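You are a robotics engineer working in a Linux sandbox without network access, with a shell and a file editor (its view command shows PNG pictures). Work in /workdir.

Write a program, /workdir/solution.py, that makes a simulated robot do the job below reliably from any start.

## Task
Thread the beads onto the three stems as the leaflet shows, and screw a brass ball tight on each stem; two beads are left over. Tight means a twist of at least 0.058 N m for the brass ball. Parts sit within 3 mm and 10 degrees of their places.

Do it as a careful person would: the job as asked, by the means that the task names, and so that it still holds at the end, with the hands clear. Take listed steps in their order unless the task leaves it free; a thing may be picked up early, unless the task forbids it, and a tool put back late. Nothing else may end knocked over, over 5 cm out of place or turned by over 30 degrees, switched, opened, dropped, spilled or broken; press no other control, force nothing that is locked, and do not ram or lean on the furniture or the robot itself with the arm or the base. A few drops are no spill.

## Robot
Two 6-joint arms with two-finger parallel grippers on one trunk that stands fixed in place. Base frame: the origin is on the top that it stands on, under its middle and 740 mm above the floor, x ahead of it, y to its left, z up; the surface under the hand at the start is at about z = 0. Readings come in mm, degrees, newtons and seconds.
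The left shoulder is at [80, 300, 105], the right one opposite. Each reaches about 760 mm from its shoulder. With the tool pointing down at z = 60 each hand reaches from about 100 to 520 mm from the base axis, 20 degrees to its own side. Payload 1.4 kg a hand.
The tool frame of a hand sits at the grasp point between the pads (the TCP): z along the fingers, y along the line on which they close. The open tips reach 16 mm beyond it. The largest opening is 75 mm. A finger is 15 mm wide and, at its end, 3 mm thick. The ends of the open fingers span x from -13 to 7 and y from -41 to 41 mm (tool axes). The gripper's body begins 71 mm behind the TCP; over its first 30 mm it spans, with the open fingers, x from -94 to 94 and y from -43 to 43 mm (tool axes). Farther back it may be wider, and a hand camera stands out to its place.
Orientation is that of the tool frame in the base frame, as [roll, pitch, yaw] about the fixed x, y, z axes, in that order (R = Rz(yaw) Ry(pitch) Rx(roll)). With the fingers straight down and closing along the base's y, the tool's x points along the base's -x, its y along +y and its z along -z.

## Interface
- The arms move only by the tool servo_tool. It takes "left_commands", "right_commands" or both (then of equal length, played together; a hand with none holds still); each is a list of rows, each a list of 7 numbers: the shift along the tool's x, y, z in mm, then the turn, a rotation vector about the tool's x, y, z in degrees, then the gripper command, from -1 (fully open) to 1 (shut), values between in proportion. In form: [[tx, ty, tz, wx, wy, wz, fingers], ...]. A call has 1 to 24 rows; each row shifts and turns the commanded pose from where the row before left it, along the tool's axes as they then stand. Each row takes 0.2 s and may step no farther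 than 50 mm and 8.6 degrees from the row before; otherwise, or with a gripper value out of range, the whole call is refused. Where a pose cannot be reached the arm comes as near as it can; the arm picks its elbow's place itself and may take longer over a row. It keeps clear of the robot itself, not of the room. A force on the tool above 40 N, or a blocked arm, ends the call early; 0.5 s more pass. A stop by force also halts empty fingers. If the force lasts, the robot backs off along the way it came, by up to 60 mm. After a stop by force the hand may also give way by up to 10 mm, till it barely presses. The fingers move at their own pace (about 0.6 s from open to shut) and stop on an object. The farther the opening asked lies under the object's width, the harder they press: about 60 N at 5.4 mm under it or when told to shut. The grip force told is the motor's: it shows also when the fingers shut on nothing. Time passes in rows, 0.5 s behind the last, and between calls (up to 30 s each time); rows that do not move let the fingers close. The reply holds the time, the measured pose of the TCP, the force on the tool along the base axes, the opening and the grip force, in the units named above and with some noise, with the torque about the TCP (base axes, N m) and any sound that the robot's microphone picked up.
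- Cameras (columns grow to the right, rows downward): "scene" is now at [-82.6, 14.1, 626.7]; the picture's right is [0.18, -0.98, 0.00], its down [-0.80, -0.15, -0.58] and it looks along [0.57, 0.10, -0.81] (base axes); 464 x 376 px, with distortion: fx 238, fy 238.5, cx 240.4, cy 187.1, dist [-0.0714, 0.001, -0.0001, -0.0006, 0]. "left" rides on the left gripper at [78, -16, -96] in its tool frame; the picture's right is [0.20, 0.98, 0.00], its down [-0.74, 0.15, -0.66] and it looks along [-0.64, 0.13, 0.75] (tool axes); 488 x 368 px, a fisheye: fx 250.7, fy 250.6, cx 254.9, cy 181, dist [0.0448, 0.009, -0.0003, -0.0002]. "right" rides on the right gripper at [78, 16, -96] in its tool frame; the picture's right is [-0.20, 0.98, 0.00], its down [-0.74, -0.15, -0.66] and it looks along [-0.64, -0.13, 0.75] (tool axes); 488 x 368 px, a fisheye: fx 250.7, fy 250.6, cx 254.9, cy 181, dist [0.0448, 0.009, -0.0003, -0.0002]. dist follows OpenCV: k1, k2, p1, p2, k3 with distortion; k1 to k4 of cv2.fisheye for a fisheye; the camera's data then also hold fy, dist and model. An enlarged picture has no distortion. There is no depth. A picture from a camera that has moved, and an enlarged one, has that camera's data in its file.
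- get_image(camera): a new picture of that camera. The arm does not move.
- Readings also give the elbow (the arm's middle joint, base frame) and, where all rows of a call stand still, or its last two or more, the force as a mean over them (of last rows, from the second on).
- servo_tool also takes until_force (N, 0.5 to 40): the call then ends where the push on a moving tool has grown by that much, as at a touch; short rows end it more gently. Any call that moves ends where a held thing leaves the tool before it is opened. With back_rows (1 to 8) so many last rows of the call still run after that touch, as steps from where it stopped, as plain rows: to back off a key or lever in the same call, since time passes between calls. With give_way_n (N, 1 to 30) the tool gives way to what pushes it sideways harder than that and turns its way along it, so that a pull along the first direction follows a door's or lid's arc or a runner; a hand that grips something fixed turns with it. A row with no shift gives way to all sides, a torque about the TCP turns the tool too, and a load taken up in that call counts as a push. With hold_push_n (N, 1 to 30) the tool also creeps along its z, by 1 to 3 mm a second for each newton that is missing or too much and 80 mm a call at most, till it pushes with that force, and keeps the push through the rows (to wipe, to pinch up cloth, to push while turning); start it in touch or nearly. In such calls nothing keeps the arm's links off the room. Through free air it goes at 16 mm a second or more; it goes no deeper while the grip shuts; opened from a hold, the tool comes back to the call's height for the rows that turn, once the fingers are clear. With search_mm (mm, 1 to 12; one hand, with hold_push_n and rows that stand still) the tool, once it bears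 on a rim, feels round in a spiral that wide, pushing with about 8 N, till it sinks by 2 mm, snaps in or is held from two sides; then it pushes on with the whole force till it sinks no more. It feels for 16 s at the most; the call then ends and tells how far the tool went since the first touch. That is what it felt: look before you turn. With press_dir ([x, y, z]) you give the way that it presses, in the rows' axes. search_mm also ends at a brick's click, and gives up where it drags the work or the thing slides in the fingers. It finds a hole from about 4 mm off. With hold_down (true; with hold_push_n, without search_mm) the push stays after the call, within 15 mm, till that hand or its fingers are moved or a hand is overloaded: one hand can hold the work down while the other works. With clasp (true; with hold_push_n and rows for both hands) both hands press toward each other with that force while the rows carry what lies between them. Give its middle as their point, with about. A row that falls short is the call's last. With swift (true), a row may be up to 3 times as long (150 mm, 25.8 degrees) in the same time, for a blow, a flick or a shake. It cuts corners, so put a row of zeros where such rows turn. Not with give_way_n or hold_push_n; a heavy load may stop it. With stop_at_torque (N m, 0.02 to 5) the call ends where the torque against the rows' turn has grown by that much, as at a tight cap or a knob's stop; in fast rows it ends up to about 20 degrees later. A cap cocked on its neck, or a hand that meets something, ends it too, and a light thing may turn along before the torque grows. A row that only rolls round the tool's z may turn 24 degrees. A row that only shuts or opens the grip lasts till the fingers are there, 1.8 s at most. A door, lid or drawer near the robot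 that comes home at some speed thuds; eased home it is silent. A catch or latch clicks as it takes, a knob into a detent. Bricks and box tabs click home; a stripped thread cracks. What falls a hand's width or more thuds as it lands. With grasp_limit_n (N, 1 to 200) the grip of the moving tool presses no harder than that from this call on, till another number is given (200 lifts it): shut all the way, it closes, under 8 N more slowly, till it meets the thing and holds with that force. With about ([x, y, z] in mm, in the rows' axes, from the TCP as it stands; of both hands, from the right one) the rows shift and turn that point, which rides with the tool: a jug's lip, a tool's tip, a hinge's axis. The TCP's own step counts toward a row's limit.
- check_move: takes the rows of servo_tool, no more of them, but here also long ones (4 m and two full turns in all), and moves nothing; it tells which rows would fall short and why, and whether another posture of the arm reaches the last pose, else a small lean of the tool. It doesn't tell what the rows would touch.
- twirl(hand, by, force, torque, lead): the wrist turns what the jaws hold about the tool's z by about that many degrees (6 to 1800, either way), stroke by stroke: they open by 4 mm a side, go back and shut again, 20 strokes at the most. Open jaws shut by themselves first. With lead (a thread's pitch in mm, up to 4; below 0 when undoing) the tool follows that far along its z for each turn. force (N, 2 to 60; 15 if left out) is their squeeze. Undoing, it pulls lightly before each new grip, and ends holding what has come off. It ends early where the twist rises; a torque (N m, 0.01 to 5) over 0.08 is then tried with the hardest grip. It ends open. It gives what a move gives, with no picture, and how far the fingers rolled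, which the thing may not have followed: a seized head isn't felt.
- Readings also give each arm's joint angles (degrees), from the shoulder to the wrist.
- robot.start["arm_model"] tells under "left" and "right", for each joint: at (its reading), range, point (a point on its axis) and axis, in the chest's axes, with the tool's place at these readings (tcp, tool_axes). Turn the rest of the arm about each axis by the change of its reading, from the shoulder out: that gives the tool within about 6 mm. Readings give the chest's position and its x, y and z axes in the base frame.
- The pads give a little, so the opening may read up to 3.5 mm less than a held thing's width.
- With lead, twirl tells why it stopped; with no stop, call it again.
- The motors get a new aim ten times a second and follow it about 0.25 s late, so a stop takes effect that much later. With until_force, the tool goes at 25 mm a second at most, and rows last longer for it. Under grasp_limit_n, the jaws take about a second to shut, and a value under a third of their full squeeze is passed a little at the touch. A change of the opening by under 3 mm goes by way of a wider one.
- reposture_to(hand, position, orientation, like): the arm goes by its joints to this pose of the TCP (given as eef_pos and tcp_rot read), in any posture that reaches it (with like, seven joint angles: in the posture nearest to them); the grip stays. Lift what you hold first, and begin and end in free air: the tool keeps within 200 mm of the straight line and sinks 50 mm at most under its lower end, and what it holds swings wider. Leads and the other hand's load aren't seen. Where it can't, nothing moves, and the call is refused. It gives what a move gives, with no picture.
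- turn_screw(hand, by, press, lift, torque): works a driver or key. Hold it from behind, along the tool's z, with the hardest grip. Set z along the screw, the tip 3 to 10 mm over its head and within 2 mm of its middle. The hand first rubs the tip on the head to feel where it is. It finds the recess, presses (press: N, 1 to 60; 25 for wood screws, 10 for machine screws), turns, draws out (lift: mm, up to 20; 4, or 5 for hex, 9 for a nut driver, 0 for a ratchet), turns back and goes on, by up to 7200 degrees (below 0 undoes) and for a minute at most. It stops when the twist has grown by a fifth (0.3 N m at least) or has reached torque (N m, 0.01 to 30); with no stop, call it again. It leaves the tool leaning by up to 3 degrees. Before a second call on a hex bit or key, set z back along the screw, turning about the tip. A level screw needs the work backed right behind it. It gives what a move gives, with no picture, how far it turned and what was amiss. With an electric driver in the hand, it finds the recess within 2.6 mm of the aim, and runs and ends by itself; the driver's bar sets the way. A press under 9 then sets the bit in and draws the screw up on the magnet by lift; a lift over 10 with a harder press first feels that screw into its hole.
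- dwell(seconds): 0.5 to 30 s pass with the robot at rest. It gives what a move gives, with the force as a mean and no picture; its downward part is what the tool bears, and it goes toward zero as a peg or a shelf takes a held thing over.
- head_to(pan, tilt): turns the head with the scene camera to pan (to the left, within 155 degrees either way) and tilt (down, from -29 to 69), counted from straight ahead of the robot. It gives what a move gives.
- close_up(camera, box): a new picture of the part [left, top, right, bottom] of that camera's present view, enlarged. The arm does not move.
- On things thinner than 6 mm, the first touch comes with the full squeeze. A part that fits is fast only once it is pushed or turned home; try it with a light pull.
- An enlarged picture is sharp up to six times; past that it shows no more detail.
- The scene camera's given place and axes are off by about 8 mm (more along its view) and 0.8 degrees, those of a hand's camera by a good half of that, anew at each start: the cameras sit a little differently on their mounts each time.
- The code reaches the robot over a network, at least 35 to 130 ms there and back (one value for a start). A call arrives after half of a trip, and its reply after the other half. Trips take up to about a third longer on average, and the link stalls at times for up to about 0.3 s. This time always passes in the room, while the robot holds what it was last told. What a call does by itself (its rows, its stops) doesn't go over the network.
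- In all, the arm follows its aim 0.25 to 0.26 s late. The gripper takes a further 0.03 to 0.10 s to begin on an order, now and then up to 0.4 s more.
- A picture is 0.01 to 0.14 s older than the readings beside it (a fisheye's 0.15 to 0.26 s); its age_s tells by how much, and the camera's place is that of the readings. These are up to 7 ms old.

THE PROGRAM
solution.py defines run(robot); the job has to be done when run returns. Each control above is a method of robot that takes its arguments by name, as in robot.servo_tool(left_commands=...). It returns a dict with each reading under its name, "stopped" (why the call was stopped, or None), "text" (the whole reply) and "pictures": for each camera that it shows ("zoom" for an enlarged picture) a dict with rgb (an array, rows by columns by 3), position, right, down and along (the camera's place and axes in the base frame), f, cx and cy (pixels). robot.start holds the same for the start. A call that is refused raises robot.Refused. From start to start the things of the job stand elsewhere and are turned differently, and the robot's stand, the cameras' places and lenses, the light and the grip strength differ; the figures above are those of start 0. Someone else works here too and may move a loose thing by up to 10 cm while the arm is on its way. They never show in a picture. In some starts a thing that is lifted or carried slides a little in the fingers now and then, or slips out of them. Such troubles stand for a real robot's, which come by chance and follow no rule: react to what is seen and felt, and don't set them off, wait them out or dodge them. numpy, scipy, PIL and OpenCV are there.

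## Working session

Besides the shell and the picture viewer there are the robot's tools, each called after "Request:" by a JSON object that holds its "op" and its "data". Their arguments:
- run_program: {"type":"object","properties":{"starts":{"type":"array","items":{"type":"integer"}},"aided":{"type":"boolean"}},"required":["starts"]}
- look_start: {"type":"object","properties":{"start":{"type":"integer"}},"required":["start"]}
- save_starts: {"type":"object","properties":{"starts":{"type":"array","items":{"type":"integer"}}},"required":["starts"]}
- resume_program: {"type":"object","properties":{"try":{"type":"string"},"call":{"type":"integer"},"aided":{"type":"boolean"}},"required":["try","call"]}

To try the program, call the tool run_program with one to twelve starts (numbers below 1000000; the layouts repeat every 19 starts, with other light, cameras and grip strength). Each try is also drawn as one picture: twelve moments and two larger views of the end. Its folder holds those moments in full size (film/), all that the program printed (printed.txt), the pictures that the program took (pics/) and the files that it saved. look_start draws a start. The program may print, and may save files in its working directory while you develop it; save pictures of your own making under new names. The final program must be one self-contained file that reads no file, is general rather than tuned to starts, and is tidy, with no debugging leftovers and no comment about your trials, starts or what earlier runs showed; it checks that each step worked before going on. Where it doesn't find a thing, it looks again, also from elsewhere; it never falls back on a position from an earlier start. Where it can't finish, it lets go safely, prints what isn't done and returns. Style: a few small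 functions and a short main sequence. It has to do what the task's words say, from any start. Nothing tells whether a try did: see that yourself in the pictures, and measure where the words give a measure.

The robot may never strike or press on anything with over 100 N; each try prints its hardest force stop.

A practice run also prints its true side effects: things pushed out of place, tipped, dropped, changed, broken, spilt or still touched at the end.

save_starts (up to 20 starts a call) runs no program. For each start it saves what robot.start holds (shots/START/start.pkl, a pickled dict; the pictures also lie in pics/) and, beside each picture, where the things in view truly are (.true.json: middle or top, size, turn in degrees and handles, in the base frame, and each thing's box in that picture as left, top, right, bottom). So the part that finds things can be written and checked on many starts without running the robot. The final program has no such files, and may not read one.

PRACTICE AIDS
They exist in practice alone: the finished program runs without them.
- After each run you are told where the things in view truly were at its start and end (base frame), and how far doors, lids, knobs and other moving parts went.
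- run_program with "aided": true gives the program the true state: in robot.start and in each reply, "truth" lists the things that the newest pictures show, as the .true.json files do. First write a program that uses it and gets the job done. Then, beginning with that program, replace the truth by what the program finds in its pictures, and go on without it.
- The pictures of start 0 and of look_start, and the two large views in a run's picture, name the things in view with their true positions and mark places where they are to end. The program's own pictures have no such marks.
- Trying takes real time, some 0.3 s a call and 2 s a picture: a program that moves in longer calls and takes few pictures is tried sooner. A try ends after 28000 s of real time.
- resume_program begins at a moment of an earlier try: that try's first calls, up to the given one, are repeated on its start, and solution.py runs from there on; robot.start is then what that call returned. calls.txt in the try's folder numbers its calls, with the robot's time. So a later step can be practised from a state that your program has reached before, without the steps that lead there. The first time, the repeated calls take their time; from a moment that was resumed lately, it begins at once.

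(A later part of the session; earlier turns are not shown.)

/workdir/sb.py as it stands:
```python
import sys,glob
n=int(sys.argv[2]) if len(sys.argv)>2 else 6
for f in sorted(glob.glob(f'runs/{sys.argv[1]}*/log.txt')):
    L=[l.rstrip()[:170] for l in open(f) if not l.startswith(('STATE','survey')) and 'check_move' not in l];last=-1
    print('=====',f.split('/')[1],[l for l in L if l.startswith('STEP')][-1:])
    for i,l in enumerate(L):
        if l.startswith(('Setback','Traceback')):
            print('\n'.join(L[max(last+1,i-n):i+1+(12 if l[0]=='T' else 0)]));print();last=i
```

```bash
cd /workdir && cat src/g_plan.py src/h_move.py
```

```text
# ---------------------------------------------------------------- planning

PAD_MIDDLE = np.array([0, 0, 9.0])  # in the tool's frame
PAD_POINTS = grid(np.arange(-7.5, 9, 1.5), [0], np.arange(9, 18, 1.3))
PAD_MARGINS = (PAD_POINTS @ [[-1, 0, 0.73], [0, 0, 0], [0, -1, -0.73]] + [7, 16, 14.7]).min(1)  # to the pad's nearest edge
LEANS, YAWS = np.arange(-40, 41, 5), np.arange(-180, 180, 10)
SQUEEZE, GAP = 15, 8  # N of grip; mm between a stem's tip and the part that waits above it
STROKE = 120  # degrees by which the hand turns a ball between two grips
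SIGHT = unit(np.array([-0.29, 0, 1]))  # the middle of what a hand's camera sees beside the fingers, in the tool's frame
SLACK = 2.5  # mm of the hand's room that may be given up where there is no other way
FAR = 510  # mm of reach beyond which a hand errs more
Way = namedtuple("Way", "cost lack tool held width arm")


def hand_points(width):
    """Points on the hand in the tool's frame, and the room that each should keep."""
    fingers = [(x, side * (width / 2 + y), z) for z in (16, 11, 5, -2, -10, -20, -32, -45, -58) for side in (-1, 1)
               for x in np.linspace(7, z - 20.2, int((27 - z) / 14) + 2) for y in (0, np.interp(z, (-70, -10, 16), (30, 8.5, 3.5)))]
    body = [grid(np.linspace(-94, 20, 7), np.linspace(-43, 43, 5), (-71, -101)), grid((-20, 20), (-64, 64), (-71, -85))]
    camera, wrist = grid((40, 60, 78, 94), (-32, -16, 0, 16, 32), (-74, -110)), lathe([(32, z) for z in range(-110, -240, -25)], 8) - 44 * X
    points = np.vstack([fingers, *body, camera, wrist])
    return points, np.interp(points[:, 2], (-70, -30, 16), (11, 6, 1.2))


def room_for(table, tools, width, but=None):
    """By how many mm the hand clears the obstacles at these tool poses, beyond its room; a lack counts less where that is wide."""
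    points, room = hand_points(width)
    spare = table.clearance(apply(tools, points), but) - room
    return np.maximum(spare, spare * np.sqrt(room.min() / room)).min(-1)


def reach_cost(arm, *poses):
    """A cost that grows as any of these tool poses brings a joint near its limit."""
    q, margin = arm.joints_for(poses[0])
    for pose in poses[1:]:
        margin = np.minimum(margin, arm.joints_for(pose, q)[1])
    return np.where(margin > 3, 12 / np.maximum(margin, 3) + (arm.reach(poses[0]) / 350) ** 3, np.inf)


def way_cost(arm, tools):
    """A cost that grows with the way from where the tool is now."""
    shift, twist = apart(arm.tool(), tools)
    return shift / 400 + twist / 200


def approach(tools):
    """Tool poses from which the hand looks at a thing and comes down on it."""
    return frame(tools[..., :3, 3] - 15 * tools[..., :3, 2] + 35 * UP, tools[..., :3, :3])


def poised(arm, tools):
    """Whether the hand is about where it comes down from to these tool poses."""
    return within(arm.tool(), approach(tools), 28, 25)


def grasp_turns(thing):
    """Tool orientations whose fingers close across a thing's hole or on a bead's two ends."""
    axes = thing.pose[:3, :3]
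    lead = axes[:, 0] if abs(axes[2, 2]) > 0.99 else axes[:, 2]
    turns = leaning(*grid(YAWS + np.degrees(np.arctan2(lead[1], lead[0])), LEANS).T)
    along = np.abs(turns[:, :, 1] @ axes)
    firm = (along[:, 2] < (0.55 if thing.shape in ("round", "ball") else 0.15)) | (along[:, 2] > 0.99) & (thing.shape != "ball")
    return turns[firm & ((along.max(1) > 0.99) | (thing.shape != "cube"))]


def grasp_for(table, thing, rotation):
    """The best place of the pads and opening of the fingers for taking a thing in this orientation, and what room it lacks."""
    usable = PAD_MARGINS > (-1.6 if thing.shape == "cube" else 2.3)
    tools, span = frame(thing.centre - PAD_POINTS[usable] @ rotation.T, rotation), thing.span(rotation[:, 1])
    cramped = np.maximum(105 - cdist(tools[:, :2, 3], COLUMNS[:, :2]).min(1), 0)
    costs, options = 0.15 * (7 - PAD_MARGINS[usable]) ** 2 + 0.8 * cramped, []
    for width, penalty in ((span + 14, 0), (span + 6, 4)):
        room = np.minimum(room_for(table, tools, width, thing), room_for(table, tools, span, thing))
        best = np.argmin(costs + (room < 0) * (20 - 3 * room) + 1e3 * (room < -SLACK))
        lack = -min(room[best], room_for(table, approach(tools[best]), width, thing), 0)
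        options.append(Way(costs[best] + penalty + 4 * lack, lack, tools[best], thing.seen_from(tools[best]), width, None))
        if not lack:
            return options[-1]
    return min(options, key=lambda way: way.cost)


def upright(held):
    """The tool's pose about the thing that it holds, when that stands on end."""
    grip = held.pose @ frame(rotation=turn(180 * X * (held.shape != "ball" and held.pose[2, 2] > 0)))
    yaw = yaw_of(inv(grip))
    return frame(rotation=turn(((yaw + 45) % 90 - 45 - yaw if held.shape == "cube" else -yaw) * UP)) @ inv(grip)


def lean_of(tool):
    return np.degrees(np.arctan2(-tool[2, 0], -tool[2, 2]))


def yaw_of(tool):
    return np.degrees(np.arctan2(-tool[0, 1], tool[1, 1]))


def over_stem(arm, table, held, stem):
    """Tool poses, one for each yaw, that stand a held part on a stem's tip, and a cost for each."""
    shape = held.shape
    tools = frame(table.tip(stem) - BOTTOM[shape] * UP, table.base[:3, :3] @ turn(YAWS[:, None] * UP)) @ upright(held)
    lowest = shifted(tools, -THREADED[shape] * UP)
    room = room_for(table, lowest, WIDTHS[shape] + 12, stem)
    fits = (room > 1) & (2 < lean_of(tools[0]) < 42) & (abs(held.pose[1, 2]) < 0.7)
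    costs = reach_cost(arm, lowest, shifted(tools, 40 * UP)) + np.where(fits, 3 / (1 + np.abs(room)), np.inf)
    endwise = np.abs(tools[:, :3, 1] @ table.base[:3, 0])  # the camera sees the base best from its long side
    return tools, costs + 3 * endwise ** 4 + 3 * (shape == "cube") * (YAWS % 90 != 0)


def around_ball(table, stem, yaws):
    """Tool poses that have the ball on a stem between the pads."""
    turns = leaning(yaws, 25)
    return frame(table.tip(stem) + 10 * UP - turns @ PAD_MIDDLE, turns)


def best_stroke(arms, table, stem):
    """The arm that turns the ball on a stem best, and the yaw at which its strokes end."""
    tools = around_ball(table, stem, YAWS)
    room = room_for(table, tools, WIDTHS["ball"] + 12, stem)
    costs = np.where(room > 2, 3 / (1 + np.abs(room)), np.inf) + [reach_cost(arm, tools) + way_cost(arm, tools).min() for arm in arms]
    costs = np.lib.stride_tricks.sliding_window_view(costs, STROKE // 10 + 1, axis=1).max(-1)
    side, first = np.unravel_index(costs.argmin(), costs.shape)
    return arms[side], YAWS[first]


def viewpoints(arms, table, place, distance, slant):
    """Arms and tool poses from which a hand's camera sees a place at about this distance and slant, each from a new side."""
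    turns, options = leaning(*grid(YAWS[::2], LEANS[::2]).T), []
    sights = place - np.arange(30, 130, 10)[:, None] * (turns @ SIGHT)[:, None]
    turns = turns[table.clearance(sights + 25 * UP).min(1) > 3]
    for arm, farther in itertools.product(arms, (0, 70)):
        tools = frame(place - turns @ (arm.mount()[:3, 3] + (distance + farther) * SIGHT), turns)
        costs = reach_cost(arm, tools) + way_cost(arm, tools) + np.abs(angle(turns @ SIGHT, -UP) - slant) / 10 + farther / 70
        free = (room_for(table, tools, 75) > 12) & (costs < np.inf)
        options += zip(costs[free], itertools.repeat(arm), tools[free])
    while options:
        _, arm, tool = min(options, key=lambda option: option[0])
        options = [option for option in options if angle(option[2][:3, :3] @ SIGHT, tool[:3, :3] @ SIGHT) > 25]
        yield arm, tool


def free_spot(arm, table):
    """A level place with nothing around it where the arm can lean its hand either way, and the other take over if need be."""
    spots = np.array([(x, y, table.surface([x, y, 0])) for x in range(130, 440, 15) for y in range(-390, 391, 15)], float)
    rings = spots[:, None] + lathe([(radius, 3) for radius in (0, 8, 16, 24, 32)], 16)
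    free = (table.clearance(rings) > 2.4).all(1) & (table.clearance(rings - 6 * UP) < 0).all(1)
    crowding = -table.clearance(spots[:, None] + lathe([(60, 25), (90, 40), (120, 40)], 16)).mean(1)
    shoulders = arm.points[0, :2] * [[1, 1], [1, -1]]
    own, other = cdist(shoulders, spots[:, :2])
    stems_far = cdist(shoulders[:1], apply(table.base, STEM_TIPS)[:, :2]).max() > 478
    costs = np.abs(own - 265) + 3 * stems_far * np.maximum(other - 490, 0) + 0.1 * norm(spots - table.base[:3, 3], axis=1) + 20 * crowding
    return spots[np.argmin(costs + 1e4 * ~free)]


def on_spot(arm, table, held, spot, manner):
    """Tool poses that set a held part down "on end", "lying" or "anyhow", and a cost for each; lying, its foot should point at the arm."""
    shape, width = held.shape, held.span(Y) + 10
    if manner == "on end":
        tipping = np.degrees(np.arctan(FACES.get(shape, 7) / -BOTTOM[shape]))
        poses = frame(rotation=turn(np.outer([0, -0.35, 0.35, -0.55, 0.55, -0.72, 0.72], tipping * Y))) @ upright(held)
    else:
        poses = frame(rotation=leaning(0, LEANS)) @ frame(-held.centre)
    points, room = hand_points(width)
    heights = 1 - apply(poses @ held.pose, POINTS[shape])[..., 2].min(1)
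    falls = np.maximum((room - apply(poses, points)[..., 2]).max(1) + 0.1 - heights, 0)
    tools = frame(spot + (heights + falls)[:, None] * UP, turn(YAWS[:, None] * UP)[:, None]) @ poses
    cosines = (tools @ held.pose)[..., :3, 2] @ np.c_[UP, unit((spot - arm.points[0]) * [1, 1, 0])]
    tilts, aside = np.moveaxis(np.degrees(np.arccos(np.clip(cosines if shape == "ball" else np.abs(cosines), -1, 1))), -1, 0)
    costs = falls + np.where(tilts < 45, tilts / 6, 5 + np.abs(tilts - 85) / 5 + aside ** 2 / 200)
    costs += np.maximum(angle(poses[:, :3, 2], -UP) - 30, 0) / 3 + reach_cost(arm, tools, approach(tools))
    fits = (room_for(table, tools, width) > 0) & (falls < (20 if manner == "anyhow" else 1.5)) & ((tilts > 78) | (manner != "lying"))
    return tools.reshape(-1, 4, 4), np.where(fits, costs, np.inf).ravel()


def ways(arms, thing, grasp, placings, leans):
    """The ways to take a thing for which placings(arm, held) offers a pose, roughly the best first.

    grasp(k) is the way, if any, for the thing's k-th grasp turn; leans bounds the hand's lean once the thing stands on end.
    """
    turns = grasp_turns(thing)
    tools = frame(thing.centre - turns @ PAD_MIDDLE, turns)
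    lean, askew = np.array([lean_of(upright(thing.seen_from(tool))) for tool in tools]), np.abs(turns[:, :, 1] @ thing.pose[:3, 2])
    costs = np.minimum(((lean - 20) / 10) ** 2, 4 + np.abs(lean) / 30) + 6 * askew
    costs[(lean < leans[0]) | (lean > leans[1])] = np.inf
    options = [(cost, arm, k) for arm in arms for k, cost in
               enumerate(costs + reach_cost(arm, tools, approach(tools)) + way_cost(arm, tools) + 4 * ~poised(arm, tools)) if cost < np.inf]
    known, found = {}, []
    for cost, arm, k in sorted(options, key=lambda option: option[0]):
        key = arm, *np.round(thing.pose[:3, 2] @ turns[k] * 15)
        way = known.get(key, 0) < np.inf and grasp(k)
        if way and key not in known:
            known[key] = placings(arm, way.held)[1].min()
        if way and known[key] < np.inf:
            found.append(way._replace(cost=way.cost + cost + known[key], arm=arm))
        if len(found) == 25:
            yield from sorted(found, key=lambda way: way.cost)
            found = []
    yield from sorted(found, key=lambda way: way.cost)


def plans(teams, table, thing, stem):
    """Ways to take a thing, by one team of arms after the other, and with the pose's doubt in mm that each must allow for.

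    Those that lead to its stem come before those that only lay it better; far and tight ones come last.
    """
    turns, spot = grasp_turns(thing), functools.cache(lambda arm: free_spot(arm, table))
    grasps = functools.cache(lambda k: grasp_for(table, thing, turns[k]))
    aims = [(lambda arm, held: over_stem(arm, table, held, stem), (7, 36)),
            (lambda arm, held: on_spot(arm, table, held, spot(arm), "on end"), (-90, 90)),
            (lambda arm, held: on_spot(arm, table, held, spot(arm), "lying"), (-180, 180))]
    offered = set()
    for arms, (farthest, slack, doubt), aim in itertools.product(teams, ((FAR, 0, 7), (np.inf, 0, 7), (np.inf, SLACK, 2)), aims):
        for way in ways(arms, thing, lambda k: grasps(k).lack <= slack and grasps(k), *aim):
            if way.arm.reach(way.tool) < farthest and (way.arm, way.held, doubt) not in offered:
                offered.add((way.arm, way.held, doubt))
                yield way, doubt


def route(arm, table, goal):
    """Joint waypoints to goal over the lowest raised poses that clear all things, and if may be the robot too; none if no poses do."""
    points = np.vstack([hand_points(arm.width)[0], PAD_MIDDLE + lathe(arc(16, 16, n=5), 8)])

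    def raised(q, height):
        tool = arm.tool(q)
        tool = shifted(tool, max(height - tool[2, 3], 0) * UP + max(190 - arm.reach(tool), 0) * arm.outward(tool))
        return np.clip(arm.joints_for(tool, q)[0], *(arm.limits + [3, -3]).T)

    def room(way, body):
        legs = apply(arm.tool(np.linspace([arm.q, *way[:2]], way, 40)), points)
        up, across, down = table.clearance(legs, body=body).min((0, 2))
        return round(min(up, 0) + min(across, 14) + min(down, 0))
    options = []
    for height in (0, 80, 120, 160, 190, 220, 260, 300):
        way = [raised(arm.q, height), raised(goal, height), goal]
        options.append((min(room(way, []), 8), room(way, OWN_BODY), way))
        if options[-1][1] >= 14:
            break
    to_things, _, way = max(options, key=lambda option: option[:2])
    if to_things < 8: print("   route", [o[:2] for o in options])  #DEV
    return way if to_things > 0 else []


# ---------------------------------------------------------------- moves

SHOULDER = np.eye(6)[1]


class Setback(Exception):
    """A step that didn't work."""


def move(arm, waypoints, pace=40, rest=6):
    stopped = arm.follow(waypoints, pace, rest)
    if not stopped and not within(arm.forward(arm.q), arm.forward(waypoints[-1]), 20 if rest else 35, 12):
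        stopped = "the arm fell short of its aim"
        arm.aim_here()
    if stopped:
        raise Setback(stopped)


def travel(arm, table, tool):
    """Go to a tool pose, around the obstacles."""
    goal, margin = arm.joints_for(tool)
    if margin < 0:
        raise Setback("a pose is out of reach")
    arm.aim_here()
    way = route(arm, table, goal)
    if not way:
        raise Setback("there is no clear way to a pose")
    for before, q, after in zip([arm.q, *way], way, way[1:]):
        if min(norm(q - before), norm(after - q)) > 1:
            move(arm, [q], rest=0)
    move(arm, [goal])


def straight(arm, tool, pace=12):
    """Go to a tool pose along a straight line."""
    start = arm.tool()
    shares = np.linspace(0, 1, int(norm((tool - start)[:3, 3]) / pace) + 2)[1:, None]
    poses = frame(start[:3, 3] + shares * (tool - start)[:3, 3], turn(shares * rotvec(tool[:3, :3] @ start[:3, :3].T)) @ start[:3, :3])
    q, margins = arm.joints_for(poses, arm.q)
    if margins.min() < -20:
        raise Setback("a pose is out of reach")
    move(arm, np.clip(q, *arm.limits.T), pace + 1)


def nudge(arm, point, goal, tolerance):
    """Bring a point of the tool to goal, mostly by the wrist, which moves most finely; returns whether it got there."""
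    ease = np.array([0.02, 0.01, 0.03, 1, 1, 0])
    for _ in range(5):
        miss = (goal - apply(arm.tool(), point)) / tolerance
        print("   nudge", miss * tolerance)  #DEV
        if norm(miss) < 1:
            return True
        slopes = jacobian(lambda q: apply(arm.tool(q), point) / tolerance, arm.q)
        stopped = arm.creep(ease * (slopes.T @ np.linalg.solve(slopes * ease @ slopes.T + 0.02 * np.eye(3), miss)))
        if stopped:
            raise Setback(stopped)
    return norm((goal - apply(arm.tool(), point)) / tolerance) < 2


def lower(arm, point, height):
    """Lower a point of the tool by the shoulder alone, which keeps it in line, until it is there or something bears it."""
    def step():
        return (height - apply(arm.tool(), point)[2]) / arm.slopes(arm.q)[2, 1] * SHOULDER
    stopped = arm.follow([arm.q + step()], pace=4, rest=3)
    for _ in range(2):
        print("   lowered", apply(arm.tool(), point)[2] - height, (arm.aim - arm.q - arm.lead(arm.q, 1))[1])  #DEV
        if not stopped and step()[1] > 0.2 and (arm.aim - arm.q - arm.lead(arm.q, 1))[1] < 0.8:
            stopped = arm.creep(step())
    if stopped:
        raise Setback(stopped)


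def swivel(arm, table, stem, yaw, **options):
    """Swing the hand about the ball on a stem to this yaw; returns whether the twist rose on the way."""
    yaws = np.linspace(yaw_of(arm.tool()), yaw, int(abs(yaw - yaw_of(arm.tool())) / 6.8) + 2)[1:]
    stopped = arm.follow(arm.joints_for(around_ball(table, stem, yaws), arm.q)[0], **options)
    if stopped and "torque" not in stopped:
        raise Setback(stopped)
    return bool(stopped)


def park(arm, table):
    """Stand aside, out of the other arm's way and of the scene camera's view."""
    side = np.sign(arm.points[0, 1])
    tool = frame([195, 534 * side, 220], leaning(60 * side, 20))
    if norm((arm.tool() - tool)[:3, 3]) > 30:
        travel(arm, table, tool)


def make_way(arms, arm, table):
    park(arms[arm is arms[0]], table)


def can_reach(arms, arm, table, tools, margin=7):
    """Whether the arm, once the other has made way, can go through these tool poses and margin mm nearer to itself."""
    if any(arm.shuns(tool) for tool in tools):
        return False
    make_way(arms, arm, table)
    tools = np.array(tools)
    first, *others = arm.joints_for(np.vstack([tools, shifted(tools, -margin * (arm.outward(tools) + 0.4 * UP))[::-1]]))[0]
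    way = route(arm, table, first)
    return bool(way) and arm.can_follow(way + others)


@contextlib.contextmanager
def trying(arm, tool):
    """If what follows ends in a setback, the arm shuns this tool pose from then on."""
    try:
        yield
    except Setback:
        arm.shunned.append(tool)
        raise


def shut_on(arm, shape, width, squeeze=SQUEEZE):
    """Close the fingers gently and check that a thing of this width is between them."""
    before = arm.width
    arm.set_width(0, grasp_limit_n=squeeze)
    print("   shut", shape, arm.width, arm.reply[arm.side + "_grip_force"])  #DEV
    if not -4.3 < arm.width - width < 2.2:
        arm.set_width(before)
        raise Setback(f"the fingers didn't close on the {shape}")
```

```bash
cd /workdir && cat src/i_look.py src/j_job.py
```

```text
# ---------------------------------------------------------------- looks

ARM_ERROR = 11  # mm by which a hand may err far from the base, where the scene camera's places are truer
BASE_VIEWS = [  # the hand's yaw, distance, height and lean for looks at the base
    (50, 120, 200, 25), (75, 170, 130, 35), (20, 100, 210, 20), (45, 20, 200, 25), (35, 140, 190, 30), (60, 90, 200, 25)]
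Look = namedtuple("Look", "arm things error")  # what a thing may be, and how far off the arm sees it


def survey(arms, table):
    """Find the base, the leaflet and the loose things with the scene camera."""
    robot = arms[0].robot
    for arm in arms:
        park(arm, table)
    lens = robot.get_image(camera="scene")["pictures"]["scene"]
    eye = camera_pose(lens) if table.eye is None else table.eye

    def zoom(middle, half):
        return close_up(robot, "scene", lens, apply(inv(eye), middle + grid((-1, 1), (-1, 1), (-1, 1)) * half))
    tiles = [zoom(middle, (125, 185, 0)) for middle in grid((190, 400), (330, 0, -330), [10])]
    middle = dark_block(plan_view(tiles, eye)[0])
    picture = zoom(middle + 60 * UP, (65, 125, 65))
    found = fit_base(picture, eye, frame(middle, table.base[:3, :3]), table.threaded(frame()), table.eye is None)
    if not found:
        raise Setback("the base is not to be seen")
    plan, missed = plan_view(tiles, found[1])
    if table.eye is None:
        table.board, table.leaflet = found[0], leaflet_foot(plan, found[0])
    table.base, table.eye = found
    table.note_things(plan, missed | cover(plan, [apply(inv(camera_pose(plan)), limb) for arm in arms for limb in arm.limbs()]))
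    print("survey", table.base[:3, 3], rotvec(table.base[:3, :3]), len(table.sightings), [(s[0].kind, s[0].centre.round(), round(s[0].score), round(angle(s[0].pose[:3, 2], UP))) for s in table.sightings])  #DEV
    import os; os.makedirs("fits", exist_ok=True); SHOWN.append("plan"); cv2.imwrite(f"fits/{len(SHOWN):03d}_plan.jpg", plan["rgb"][..., ::-1])  #DEV


def visit(arms, table, place, distance, slant, count=1):
    """Bring a hand's camera to so many viewpoints of a place, one after the other; yields the arm."""
    reachable = ((arm, tool) for arm, tool in viewpoints(arms, table, place, distance, slant) if can_reach(arms, arm, table, [tool]))
    for arm, tool in itertools.islice(reachable, count):
        with trying(arm, tool):
            travel(arm, table, tool)
        yield arm


def look_around(arms, table):
    """Look for the loose things anew, by the scene camera and then all over the table by the hands'; yields after each look."""
    yield survey(arms, table)
    for place in sorted(grid((160, 320, 480), range(-340, 341, 170), [10]), key=lambda place: norm(place - table.base[:3, 3])):
        for arm in visit(arms, table, place, 330, 20):
            yield table.note_things(*plan_view([hand_picture(arm, place + grid((-80, 80), (-85, 85), [0]), 12)], arm.camera()))


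def calibrate(arm, table):
    """Learn how the arm's readings err, from its own fingertips and from the base seen from several sides."""
    side = np.sign(arm.points[0, 1])
    travel(arm, table, frame([300, 300 * side, 220], leaning(0, 40)))
    mounts = views = 0
    for width in (70, 50, 60, 40):
        if mounts < 2:
            arm.set_width(width)
            mounts += calibrate_mount(arm)
    for yaw, distance, height, lean in BASE_VIEWS:
        tool = frame(table.base[:3, 3] + turn(-side * yaw * UP) @ [-distance, 0, height], leaning(-side * yaw, lean))
        if views < 4 and arm.joints_for(tool)[1] > 3:
            travel(arm, table, tool)
            views += calibrate_on_base(arm, table.base, (20, 8, 3, 2) if views else (70, 25, 8, 3, 2), table.threaded())
    print("calibrated", arm.side, mounts, views, arm.errors)  #DEV
    if not mounts or views < 3:
        raise Setback(f"the {arm.side} hand's camera doesn't make out its fingers and the base")


def sight_base(arm, table):
    """Check that the base is where it was, and correct the arm's errors by it."""
    hiding = table.threaded() + ([apply(arm.tool() @ arm.held.pose, 1.15 * POINTS[arm.held.shape])] if arm.held else [])
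    if not any(calibrate_on_base(arm, table.base, reaches, hiding) for reaches in ((16, 8, 3, 2), (6, 3, 2), (30, 12, 6, 3, 2))):
        raise Setback("the base is not where it was")


def arm_error(table, before, thing):
    """By how much a hand errs that sees a thing where it does, if the scene camera has placed it at before."""
    rests = [(in_line(table.eye[:3, 3], before, level + thing.extent(-UP)), level) for level in LEVELS]
    error = min([thing.centre - rest for rest, level in rests if level in table.surfaces(rest, 3)], key=norm, default=0 * UP)
    share = np.clip(norm(before - table.base[:3, 3]) / 100 - 1, 0, 1)  # near the base, the hand sees truly
    return error * [share, share, 1] * (norm(error[:2]) < ARM_ERROR)  # beyond that, the thing has moved


def look_at(arm, table, thing):
    """Renew a thing's sighting from close by; the look holds no things if nothing is there."""
    picture, camera = hand_picture(arm, [thing.centre], 35), arm.camera()
    scale, hidden = picture["f"] / apply(inv(camera), thing.centre)[2], finger_mask(arm, picture)
    seen = [(on_plane(picture, camera, middle, thing.centre[2]), colour) for colour, mask in colour_masks(picture, scale).items()
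            for middle in patches(mask & (hidden == 0), scale)]

    def aside(place):
        return norm(np.cross(place - thing.centre, unit(thing.centre - camera[:3, 3])))
    place, colour = min([s for s in seen if aside(s[0]) < 25], default=(thing.centre, thing.kind[0]),
                        key=lambda s: aside(s[0]) + 25 * (not may_look(thing.kind, s[1])))
    places = [place] + [thing.centre] * bool(aside(place) > 4)
    things = recognise(picture, camera, hidden, table.guesses(colour, camera[:3, 3], places, 18), ON_TABLE, faith=4, enough=62)
    sketch(picture, camera, things[0], "look", len(seen), things[0].centre - thing.centre, round(angle(things[0].pose[:3, 2], UP)), [(" ".join(t.kind), round(t.score)) for t in things])  #DEV
    CHECK(arm, things[0], "look", thing)  #DEV
    table.forget(thing)
    if things[0].score < CLEAR:
        return Look(arm, [], 0 * UP)
    place, error = things[0].centre, arm_error(table, thing.centre, things[0])
    for each in things:
        each.pose = shifted(each.pose, -error)
    table.add(things)
    return Look(arm, things, np.clip(place - things[0].centre, -ARM_ERROR, ARM_ERROR))


def look_in_hand(arm):
    """Measure anew how the held part lies between the pads, if it is clearly seen; returns whether it is."""
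    held = arm.held
    picture, camera = hand_picture(arm, [apply(arm.tool(), held.centre)], 24), arm.mount()
    near = int(camera[1, 3] > 0)
    finger = [apply(inv(camera), solids(arm.width)[near]) for solids in (fingertips, finger_roots)]
    hidden = cv2.dilate(cover(picture, finger), np.ones((7, 7)))
    rotation, play = held.pose[:3, :3], {"round": 15, "ball": 15, "disc": 6, "cube": 1}.get(held.shape, 3)
    if held.shape == "cube":
        rotation = rotation @ swing(np.round(rotation[1] * 0.75), rotation[1])
    turns = turn(np.outer(sorted(range(-176, 180, 4), key=abs), Y)) @ rotation
    others = RESTING["round"][np.abs(RESTING["round"][:, 1, 2]) < play / 15]
    centres = (held.centre + np.outer((0, -3.5, 3.5), unit(held.centre - camera[:3, 3]))) * [1, 0, 1] + 0.2 * Y
    guesses = np.vstack([frame(centres, turns[:, None]).reshape(-1, 4, 4), frame(centres[0], others[:0 if held.shape == "cube" else None])])
    thing = recognise(picture, camera, hidden, {held.kind: guesses}, (4, 0.3, 4, play, 15, play), faith=12, enough=55)[0]
    CHECK(arm, thing, "hand", held)  #DEV
    sketch(picture, camera, thing, "in hand", round(thing.score), thing.centre, "moved", thing.centre - held.centre, round(angle(thing.pose[:3, 2], held.pose[:3, 2]), 1))  #DEV
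    if thing.score > CLEAR:
        arm.held = thing
    return thing.score > CLEAR


def on_stem(arm, table, kind, place):
    """The part that the hand's camera sees near a place on a stem, or None; both are in the base's frame."""
    picture, camera = hand_picture(arm, [apply(table.base, place)], 24), inv(table.base) @ arm.camera()
    guesses = frame(place, RESTING[kind[1]][:15 if kind[1] == "cube" else 1])
    thing = recognise(picture, camera, finger_mask(arm, picture), {kind: guesses}, (1.5, 1.5, 3, 6, 6, 20), faith=4, enough=-np.inf)[0]
    sketch(picture, camera, thing, "on stem", round(thing.score), thing.centre - place)  #DEV
    return thing if thing.score > 1.8 * CLEAR else None
def sketch(picture, camera, thing, tag, *values):  #DEV
    pose = inv(camera) @ thing.pose; none = np.zeros(picture["rgb"].shape[:2], np.uint8)  #DEV
    pixels = np.vstack([outline(picture, points, pose, none, 6)[1] for points in features(thing.shape, pose)])  #DEV
    DEBUG[:] = [pixels, np.ones(len(pixels))]; show(picture, tag, *values)  #DEV
def CHECK(*a): pass  #DEV


# ---------------------------------------------------------------- the job

ATTEMPTS = 6
TIGHT = 0.08  # N m of twist at which a stroke ends


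def choose(arms, table, things, stem, look, hurry):
    """One of these things and the best way to take it, or None for the way.

    A hand that has just seen one of them comes first; in a hurry, so does any way for which it is poised.
    """
    for thing in sorted(things, key=lambda thing: thing not in look.things):
        teams = [[look.arm], [arms[look.arm is arms[0]]]] if thing in look.things else [arms]
        options = plans(teams, table, thing, stem)
        for way, doubt in sorted(options, key=lambda option: not poised(option[0].arm, option[0].tool)) if hurry else options:
            known = thing in look.things and way.arm is look.arm
            tool = shifted(way.tool, look.error * known)
            if can_reach(arms, way.arm, table, [approach(tool), tool], 2 if known and poised(way.arm, tool) else doubt):
                return thing, way._replace(tool=tool)
    return things[0], None


def go_to_part(arms, table, kind, stem):
    """Bring a hand above a loose part of this kind; returns the part and the way to take it."""
    look, looks = Look(None, [], 0 * UP), look_around(arms, table)
    for turn_number in range(8):
        if not table.loose(kind) and not any(table.loose(kind) for _ in looks):
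            raise Setback(f"no {' '.join(kind)} is to be seen")
        thing, way = choose(arms, table, table.loose(kind), stem, look, hurry=turn_number > 2)
        if way: print("  plan", thing.centre, round(angle(thing.pose[:3, 2], UP)), way.arm.side, round(way.cost, 1), np.round([yaw_of(way.tool), lean_of(way.tool)]), way.held.centre, way.width, look.error, "lack", round(way.lack, 1))  #DEV
        if way and thing in look.things and way.arm is look.arm and poised(way.arm, way.tool):
            return thing, way
        if way:
            way.arm.set_width(way.held.span(Y) + 14)
            with trying(way.arm, way.tool):
                travel(way.arm, table, approach(way.tool))
        looker = way.arm if way else thing not in look.things and next(visit(arms, table, thing.centre, 180, 30), None)
        if not looker:
            raise Setback(f"there is no way to take the {' '.join(kind)}")
        look = look_at(looker, table, thing)
    raise Setback(f"the {' '.join(kind)} doesn't come into clear view")


def come_down(arm, tool, point, tolerance):
    """Go down to a tool pose near the table, the last millimetres slowly."""
    straight(arm, shifted(tool, 5 * UP))
    nudge(arm, point, apply(tool, point) + 5 * UP, np.array([tolerance, tolerance, 4]))
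    nudge(arm, point, apply(tool, point), np.array([tolerance, tolerance, 1]))


def grasp(table, thing, way):
    """Take a thing and lift it clear."""
    arm = way.arm
    if abs(arm.width - way.width) > 2:
        arm.set_width(way.width)
    if not within(arm.tool(), approach(way.tool), 6, 5):
        straight(arm, approach(way.tool), 20)
    come_down(arm, way.tool, way.held.centre, 1.6)
    held = way.held.seen_from(inv(way.tool) @ arm.tool())
    if norm(held.centre - way.held.centre) > 5:
        raise Setback(f"the hand doesn't get down to the {' '.join(thing.kind)}")
    shut_on(arm, held.shape, held.span(Y))
    arm.held = held
    table.forget(thing)
    straight(arm, approach(way.tool))


def let_go(arm, spare):
    arm.set_width(arm.held.span(Y) + spare)
    arm.held = None


def set_down(arms, arm, table):
    """Put the held part on a free spot, on end if that can be done."""
    held, spot = arm.held, free_spot(arm, table)
    for manner in ("on end", "lying", "anyhow"):
        tools, costs = on_spot(arm, table, held, spot, manner)
        for tool in tools[np.argsort(costs)[:np.isfinite(costs).sum()]]:
            if can_reach(arms, arm, table, [approach(tool), tool]):
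                print("  set down", spot, round(angle((tool @ held.pose)[:3, 2], UP)), np.round([yaw_of(tool), lean_of(tool)]))  #DEV
                with trying(arm, tool):
                    travel(arm, table, approach(tool))
                    come_down(arm, tool, held.centre, 5)
                let_go(arm, 10)
                pose = frame(apply(tool, held.centre)) if manner == "on end" else tool @ held.pose
                table.add([Thing(held.kind, pose, CLEAR)])
                return straight(arm, approach(tool))
    raise Setback(f"there is no way to set the {' '.join(held.kind)} down")


def fetch(arms, table, kind, stem):
    """Take a part so that it can go onto a stem, by way of the table if it lies badly; returns the arm that holds it."""
    for _ in range(4):
        thing, way = go_to_part(arms, table, kind, stem)
        with trying(way.arm, way.tool):
            grasp(table, thing, way)
        if look_in_hand(way.arm) and over_stem(way.arm, table, way.arm.held, stem)[1].min() < np.inf:
            return way.arm
        set_down(arms, way.arm, table)
    raise Setback(f"the {' '.join(kind)} won't stand on end")


def mouth(arm):
    """The lower end of the held part's hole, in the tool's frame."""
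    return apply(arm.held.pose, BOTTOM[arm.held.shape] * np.sign((arm.tool() @ arm.held.pose)[2, 2]) * UP)


def line_up(arm, table, stem, offset):
    """Bring the held part's hole just above a stem's tip, so that the shoulder's arc leads onto it; returns whether it did."""
    tip = table.tip(stem)
    tools, costs = over_stem(arm, table, arm.held, stem)
    if costs.min() == np.inf:
        raise Setback(f"the {' '.join(arm.held.kind)} lies askew in the fingers")
    tool = tools[np.argmin(costs + way_cost(arm, tools) / 2)]
    print("  hover", np.round([yaw_of(tool), lean_of(tool)]))  #DEV
    travel(arm, table, shifted(tool, (max(STEM_TIPS[:, 2]) + 20 - tip[2]) * UP))
    sight_base(arm, table)
    straight(arm, shifted(tool, GAP * UP))
    sight_base(arm, table)
    seen = look_in_hand(arm)
    point = mouth(arm) + offset * unit(arm.held.centre - arm.mount()[:3, 3])
    at, arc_way = apply(arm.tool(), point), jacobian(lambda q: apply(arm.tool(q), point), arm.q)[:, 1]
    goal = tip - 1.5 * UP + arc_way * (at[2] - tip[2] + 1.5) / arc_way[2]
    print("   tilt", round(angle((arm.tool() @ arm.held.pose)[:3, 2], UP), 1), "gap", round(at[2] - tip[2], 1))  #DEV
    level = abs((arm.tool() @ arm.held.pose)[2, 2]) > 0.995
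    return seen and level and at[2] > tip[2] + 2 and norm(goal - at) < 9 and nudge(arm, point, goal, np.array([0.6, 0.6, 20]))


def thread(arm, table, stem):
    """Lower the held part over a stem; where it meets the tip, try farther from the camera and nearer to it."""
    tip, depth, offsets = table.tip(stem), THREADED[arm.held.shape], [0.6, 2.6, -1.4]
    for _ in range(5):
        if offsets and line_up(arm, table, stem, offsets[0]):
            lower(arm, mouth(arm), tip[2] - depth)
            seen = look_in_hand(arm)
            miss = apply(arm.tool(), mouth(arm)) - tip
            print("   threaded", miss, round(angle((arm.tool() @ arm.held.pose)[:3, 2], UP), 1))  #DEV
            if seen and norm(miss[:2]) < 4 and miss[2] < -0.6 * depth and abs((arm.tool() @ arm.held.pose)[2, 2]) > 0.96:
                return
            straight(arm, shifted(arm.tool(), (2 * GAP - miss[2]) * UP), 6)
            offsets.pop(0)
    raise Setback(f"the {' '.join(arm.held.kind)} doesn't go onto its stem")


def note_on_stem(lookers, table, kind, stem):
    """Add a part to a stem's stack if one of these arms sees it there; returns whether one did."""
    place = table.next_place(stem, kind[1])
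    for arm in lookers:
        thing = on_stem(arm, table, kind, place + 3.5 * UP * (kind == BALL))
        if thing:
            table.stacks[stem].append(Thing(kind, frame(place, thing.pose[:3, :3])))
            return True
    return False


def put_on_stem(arms, table, again, kind, stem):
    """Take a part, put it on its stem and see that it is there."""
    def others():
        return visit(arms, table, apply(table.base, table.next_place(stem, kind[1])), 180, 45, 2)
    if again and note_on_stem(others(), table, kind, stem):
        return
    arm = fetch(arms, table, kind, stem)
    thread(arm, table, stem)
    let_go(arm, 12)
    straight(arm, shifted(arm.tool(), 35 * UP))
    if not note_on_stem(itertools.chain([arm], others()), table, kind, stem):
        raise Setback(f"the {' '.join(kind)} is not on its stem")


def turn_until_tight(arm, table, stem, end):
    """Turn the ball between the fingers clockwise, stroke by stroke, until two strokes in a row end early on the twist."""
    firm = 0
    for stroke in range(36):
        swivel(arm, table, stem, end + STROKE)
        print("   stroke", stroke, apply(arm.tool(), PAD_MIDDLE) - table.tip(stem), arm.aim - arm.q)  #DEV
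        shut_on(arm, "ball", WIDTHS["ball"], SQUEEZE + 2 * max(stroke - 22, 0))
        try:
            rose = swivel(arm, table, stem, end, stop_at_torque=TIGHT)
        finally:
            print("   turned", round(end + STROKE - yaw_of(arm.tool())), apply(arm.tool(), PAD_MIDDLE) - table.tip(stem), arm.reply[arm.side + "_ft_torque"])  #DEV
            arm.set_width(WIDTHS["ball"] + 11)
        firm = firm + 1 if rose and yaw_of(arm.tool()) > end + STROKE - 45 else 0
        if firm == 2:
            return
    raise Setback("the brass ball doesn't get tight")


def tighten(arms, table, again, kind, stem):
    """Screw the ball on a stem tight and see that it bears on the beads."""
    arm, end = best_stroke(arms, table, stem)
    tools = around_ball(table, stem, end + np.arange(0, STROKE + 1, 10))
    tool = tools[np.argmin(5 * np.abs(tools[:, :3, 1] @ table.base[:3, 0]) + reach_cost(arm, shifted(tools, 50 * UP)))]
    print("  strokes", arm.side, end, round(yaw_of(tool)))  #DEV
    make_way(arms, arm, table)
    arm.set_width(WIDTHS["ball"] + 11)
    travel(arm, table, shifted(tool, 50 * UP))
    sight_base(arm, table)
    straight(arm, shifted(tool, 22 * UP))
    sight_base(arm, table)
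    straight(arm, tool)
    turn_until_tight(arm, table, stem, end)
    swivel(arm, table, stem, yaw_of(tool))
    straight(arm, shifted(tool, 30 * UP))
    sight_base(arm, table)
    place = table.stacks[stem][-1].centre
    ball = on_stem(arm, table, kind, place)
    if not ball or ball.centre[2] > place[2] + 2.5:
        raise Setback("the brass ball doesn't bear on the beads")


def get_ready(arms, table, again):
    """Find everything and learn the arms' errors."""
    if table.eye is None:
        arms[0].robot.head_to(pan=(0, 10, -10)[again % 3], tilt=58)
    survey(arms, table)
    for arm in arms:
        calibrate(arm, table)
        park(arm, table)


def clear_hands(arms, table):
    """Lift the hands, see how things stand, and put down what is still held."""
    for arm in arms:
        if arm.held and arm.width < arm.held.span(Y) - 6:
            let_go(arm, 14)
        if arm.tool()[2, 3] < 180:
            with contextlib.suppress(Setback):
                straight(arm, shifted(arm.tool(), 30 * UP))
    try:
        if table.eye is not None:
            survey(arms, table)
    finally:
        for arm in arms:
            if arm.held:
                set_down(arms, arm, table)


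def persist(arms, table, step, *what):
    """Carry out a step, anew after each setback; it is told how many there were. Returns whether it was done."""
    for again in range(ATTEMPTS):
        try:
            STEP(arms, table, step, what, again)  #DEV
            if again:
                clear_hands(arms, table)
            step(arms, table, again, *what)
            return True
        except (Setback, arms[0].robot.Refused) as why:
            print("Setback:", why)
    return False


def stand_clear(arms, table, again):
    """Put down what is still held and park both hands."""
    if any(arm.held or arm.tool()[2, 3] < 150 for arm in arms):
        clear_hands(arms, table)
    for arm in arms:
        park(arm, table)


def run(robot):
    arms, table = [Arm(robot, side) for side in ("left", "right")], Table()
    steps = [(put_on_stem, kind, stem) for stem in range(3) for kind in STACKS[stem]]
    steps += [(step, BALL, stem) for stem in (2, 0, 1) for step in (put_on_stem, tighten)]  # the lowest first, for room
    steps = CUT(steps)  #DEV
    if persist(arms, table, get_ready):
        while steps and persist(arms, table, *steps[0]):
            steps.pop(0)
    persist(arms, table, stand_clear)
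    for step, kind, stem in steps:
        print("Not done: the", *kind, "is not", "tight on" if step is tighten else "on", "the", ("left", "middle", "right")[stem], "stem")
def STEP(*a): pass  #DEV
def CUT(steps): return steps  #DEV
```

```bash
cd /workdir && python3 sb.py 032 8 | cut -c1-260 | head -150; ls runs/032_start215 runs/032_start215/fits | head -60
```

```text
===== 032_start209 ['STEP 21_0 stand_clear () t 1796.0 call 895 01:00:28']
===== 032_start210 ['STEP 21_0 stand_clear () t 2019.8 call 988 01:07:59']
===== 032_start211 ['STEP 21_0 stand_clear () t 2108.9 call 1041 01:07:07']
===== 032_start213 ['STEP 21_0 stand_clear () t 1960.7 call 980 01:04:07']
===== 032_start215 ['STEP 1_0 stand_clear () t 1674.9 call 723 00:42:23']
  plan [110.68 147.29   5.45] 0 left 10.6 [-10.  15.] [ 3.   0.  12.9] 38.6 [0. 0. 0.] lack 0
   fit 15 look 1 [-0.97 -1.17  2.25] 1 [('orange disc', 85), ('orange round', 16), ('brass ball', 12)]
   TRUE look ('orange', 'disc') depth 1.5 across [-0.61  0.44 -0.51] tilt 0 1
  plan [110.62 147.25   5.45] 0 left 5.3 [-18.  15.] [ 3.   0.  12.9] 38.6 [-0.92 -1.13  2.25] lack 0
   nudge [-0.4  -1.39  0.26]
   nudge [-0.4  -1.39 -4.74]
   nudge [-0.71  0.62 -0.24]
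   shut disc 0.6 0.1
Setback: the fingers didn't close on the disc

STEP 0_1 put_on_stem (('orange', 'disc'), 0) t 119.4 call 71 00:14:02
   fit 16 scene base [0.98 0.91 0.83 0.85] [ 4.99  1.21 -0.    0.   -0.    0.02]
   fit 18 on stem -42 [-0.17  1.6  -2.91]
   fit 19 on stem -41 [-1.88  0.1  -4.32]
   fit 20 scene base [0.97 0.91 0.83 0.85] [ 4.99  1.21 -0.    0.   -0.   -0.  ]
Setback: no orange disc is to be seen

STEP 0_2 put_on_stem (('orange', 'disc'), 0) t 435.3 call 203 00:21:32
   fit 22 scene base [0.98 0.88 0.85 0.85] [ 4.99  1.21 -0.    0.   -0.    0.01]
   fit 24 on stem -41 [-1.35  1.8  -7.81]
   fit 25 on stem -40 [-0.7  -1.59  4.31]
   fit 26 scene base [0.96 0.88 0.85 0.85] [ 4.99  1.21 -0.    0.   -0.   -0.  ]
Setback: no orange disc is to be seen

STEP 0_3 put_on_stem (('orange', 'disc'), 0) t 750.6 call 333 00:28:05
   fit 28 scene base [0.97 0.88 0.85 0.85] [ 4.99  1.21 -0.    0.   -0.    0.  ]
   fit 30 on stem -42 [-1.32  2.01 -7.79]
   fit 31 on stem -39 [-0.9  -1.75  4.48]
   fit 32 scene base [0.98 0.91 0.83 0.85] [ 4.99  1.21 -0.    0.   -0.    0.  ]
Setback: no orange disc is to be seen

STEP 0_4 put_on_stem (('orange', 'disc'), 0) t 1060.1 call 463 00:33:22
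   fit 34 scene base [0.97 0.86 0.83 0.85] [ 4.99  1.21 -0.    0.   -0.    0.  ]
   fit 36 on stem -41 [-2.44 -1.   -7.98]
   fit 37 on stem -41 [-2.25  1.15 -8.76]
   fit 38 scene base [0.97 0.88 0.83 0.85] [ 4.99  1.22 -0.    0.   -0.    0.  ]
Setback: no orange disc is to be seen

STEP 0_5 put_on_stem (('orange', 'disc'), 0) t 1365.8 call 593 00:37:54
   fit 40 scene base [0.96 0.86 0.83 0.85] [ 4.99  1.21 -0.    0.   -0.   -0.  ]
   fit 42 on stem -41 [-1.47  1.5  -7.88]
   fit 43 on stem -40 [-0.92 -1.72  4.29]
   fit 44 scene base [0.97 0.88 0.85 0.85] [ 4.99  1.21 -0.    0.   -0.    0.  ]
Setback: no orange disc is to be seen

===== 032_start216 ['STEP 21_0 stand_clear () t 1847.0 call 934 01:03:55']
===== 032_start217 ['STEP 21_0 stand_clear () t 1990.2 call 972 01:06:11']
===== 032_start218 ['STEP 21_0 stand_clear () t 1873.4 call 932 01:03:08']
===== 032_start221 ['STEP 21_0 stand_clear () t 2152.6 call 1085 01:10:06']
   nudge [-0.01 -0.76 -0.79]
   nudge [-0.01 -0.76 -5.79]
   nudge [ 0.02 -0.23 -0.02]
   shut cube 15.8 17.4
   TRUE hand ('white', 'cube') depth 1.2 across [-1.01 -1.76 -4.07] tilt 1 1
   fit 61 in hand 48 [1.73 0.09 9.71] moved [ 0.02  0.11 -1.79] 0.4
  hover [ 0. 29.]
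   route [(0, 0), (0, 0), (-18, -18), (-14, -14), (-15, -15), (-16, -16), (-1, -1), (0, 0)]
Setback: there is no clear way to a pose

   nudge [ 0.4  -0.49 -1.5 ]
   nudge [ 0.59 -0.4  -1.6 ]
   nudge [ 0.07  0.17 -2.8 ]
   lowered 5.324958292308793 0.5538943804057317
   lowered 4.922831531428983 1.2052367890180578
   TRUE hand ('red', 'round') depth -0.0 across [ 1.1  -0.11  1.84] tilt 28 29
   fit 86 in hand 25 [-1.17  0.16 10.51] moved [ 0.18 -0.02 -0.65] 26.7
   threaded [-1.54  0.41 -7.5 ] 28.6
Setback: the red round doesn't go onto its stem

===== 032_start224 ['STEP 21_0 stand_clear () t 2033.1 call 1299 01:07:44']
===== 032_start225 ['STEP 21_0 stand_clear () t 1838.2 call 871 01:02:48']
===== 032_start226 ['STEP 21_0 stand_clear () t 1825.0 call 925 01:02:34']
runs/032_start215:
calls.pkl
calls.txt
film
film.png
fits
kept
log.txt
looks.pkl
pics
printed.txt
solution.py
states

runs/032_start215/fits:
001_scene_base.jpg
002_plan.jpg
003_mount.jpg
004_mount.jpg
005_base.jpg
006_base.jpg
007_base.jpg
008_base.jpg
009_mount.jpg
010_mount.jpg
011_base.jpg
012_base.jpg
013_base.jpg
014_base.jpg
015_look.jpg
016_scene_base.jpg
017_plan.jpg
018_on_stem.jpg
019_on_stem.jpg
020_scene_base.jpg
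021_plan.jpg
022_scene_base.jpg
023_plan.jpg
024_on_stem.jpg
025_on_stem.jpg
026_scene_base.jpg
027_plan.jpg
028_scene_base.jpg
029_plan.jpg
030_on_stem.jpg
031_on_stem.jpg
032_scene_base.jpg
033_plan.jpg
034_scene_base.jpg
035_plan.jpg
036_on_stem.jpg
037_on_stem.jpg
038_scene_base.jpg
039_plan.jpg
040_scene_base.jpg
041_plan.jpg
042_on_stem.jpg
043_on_stem.jpg
044_scene_base.jpg
045_plan.jpg
```

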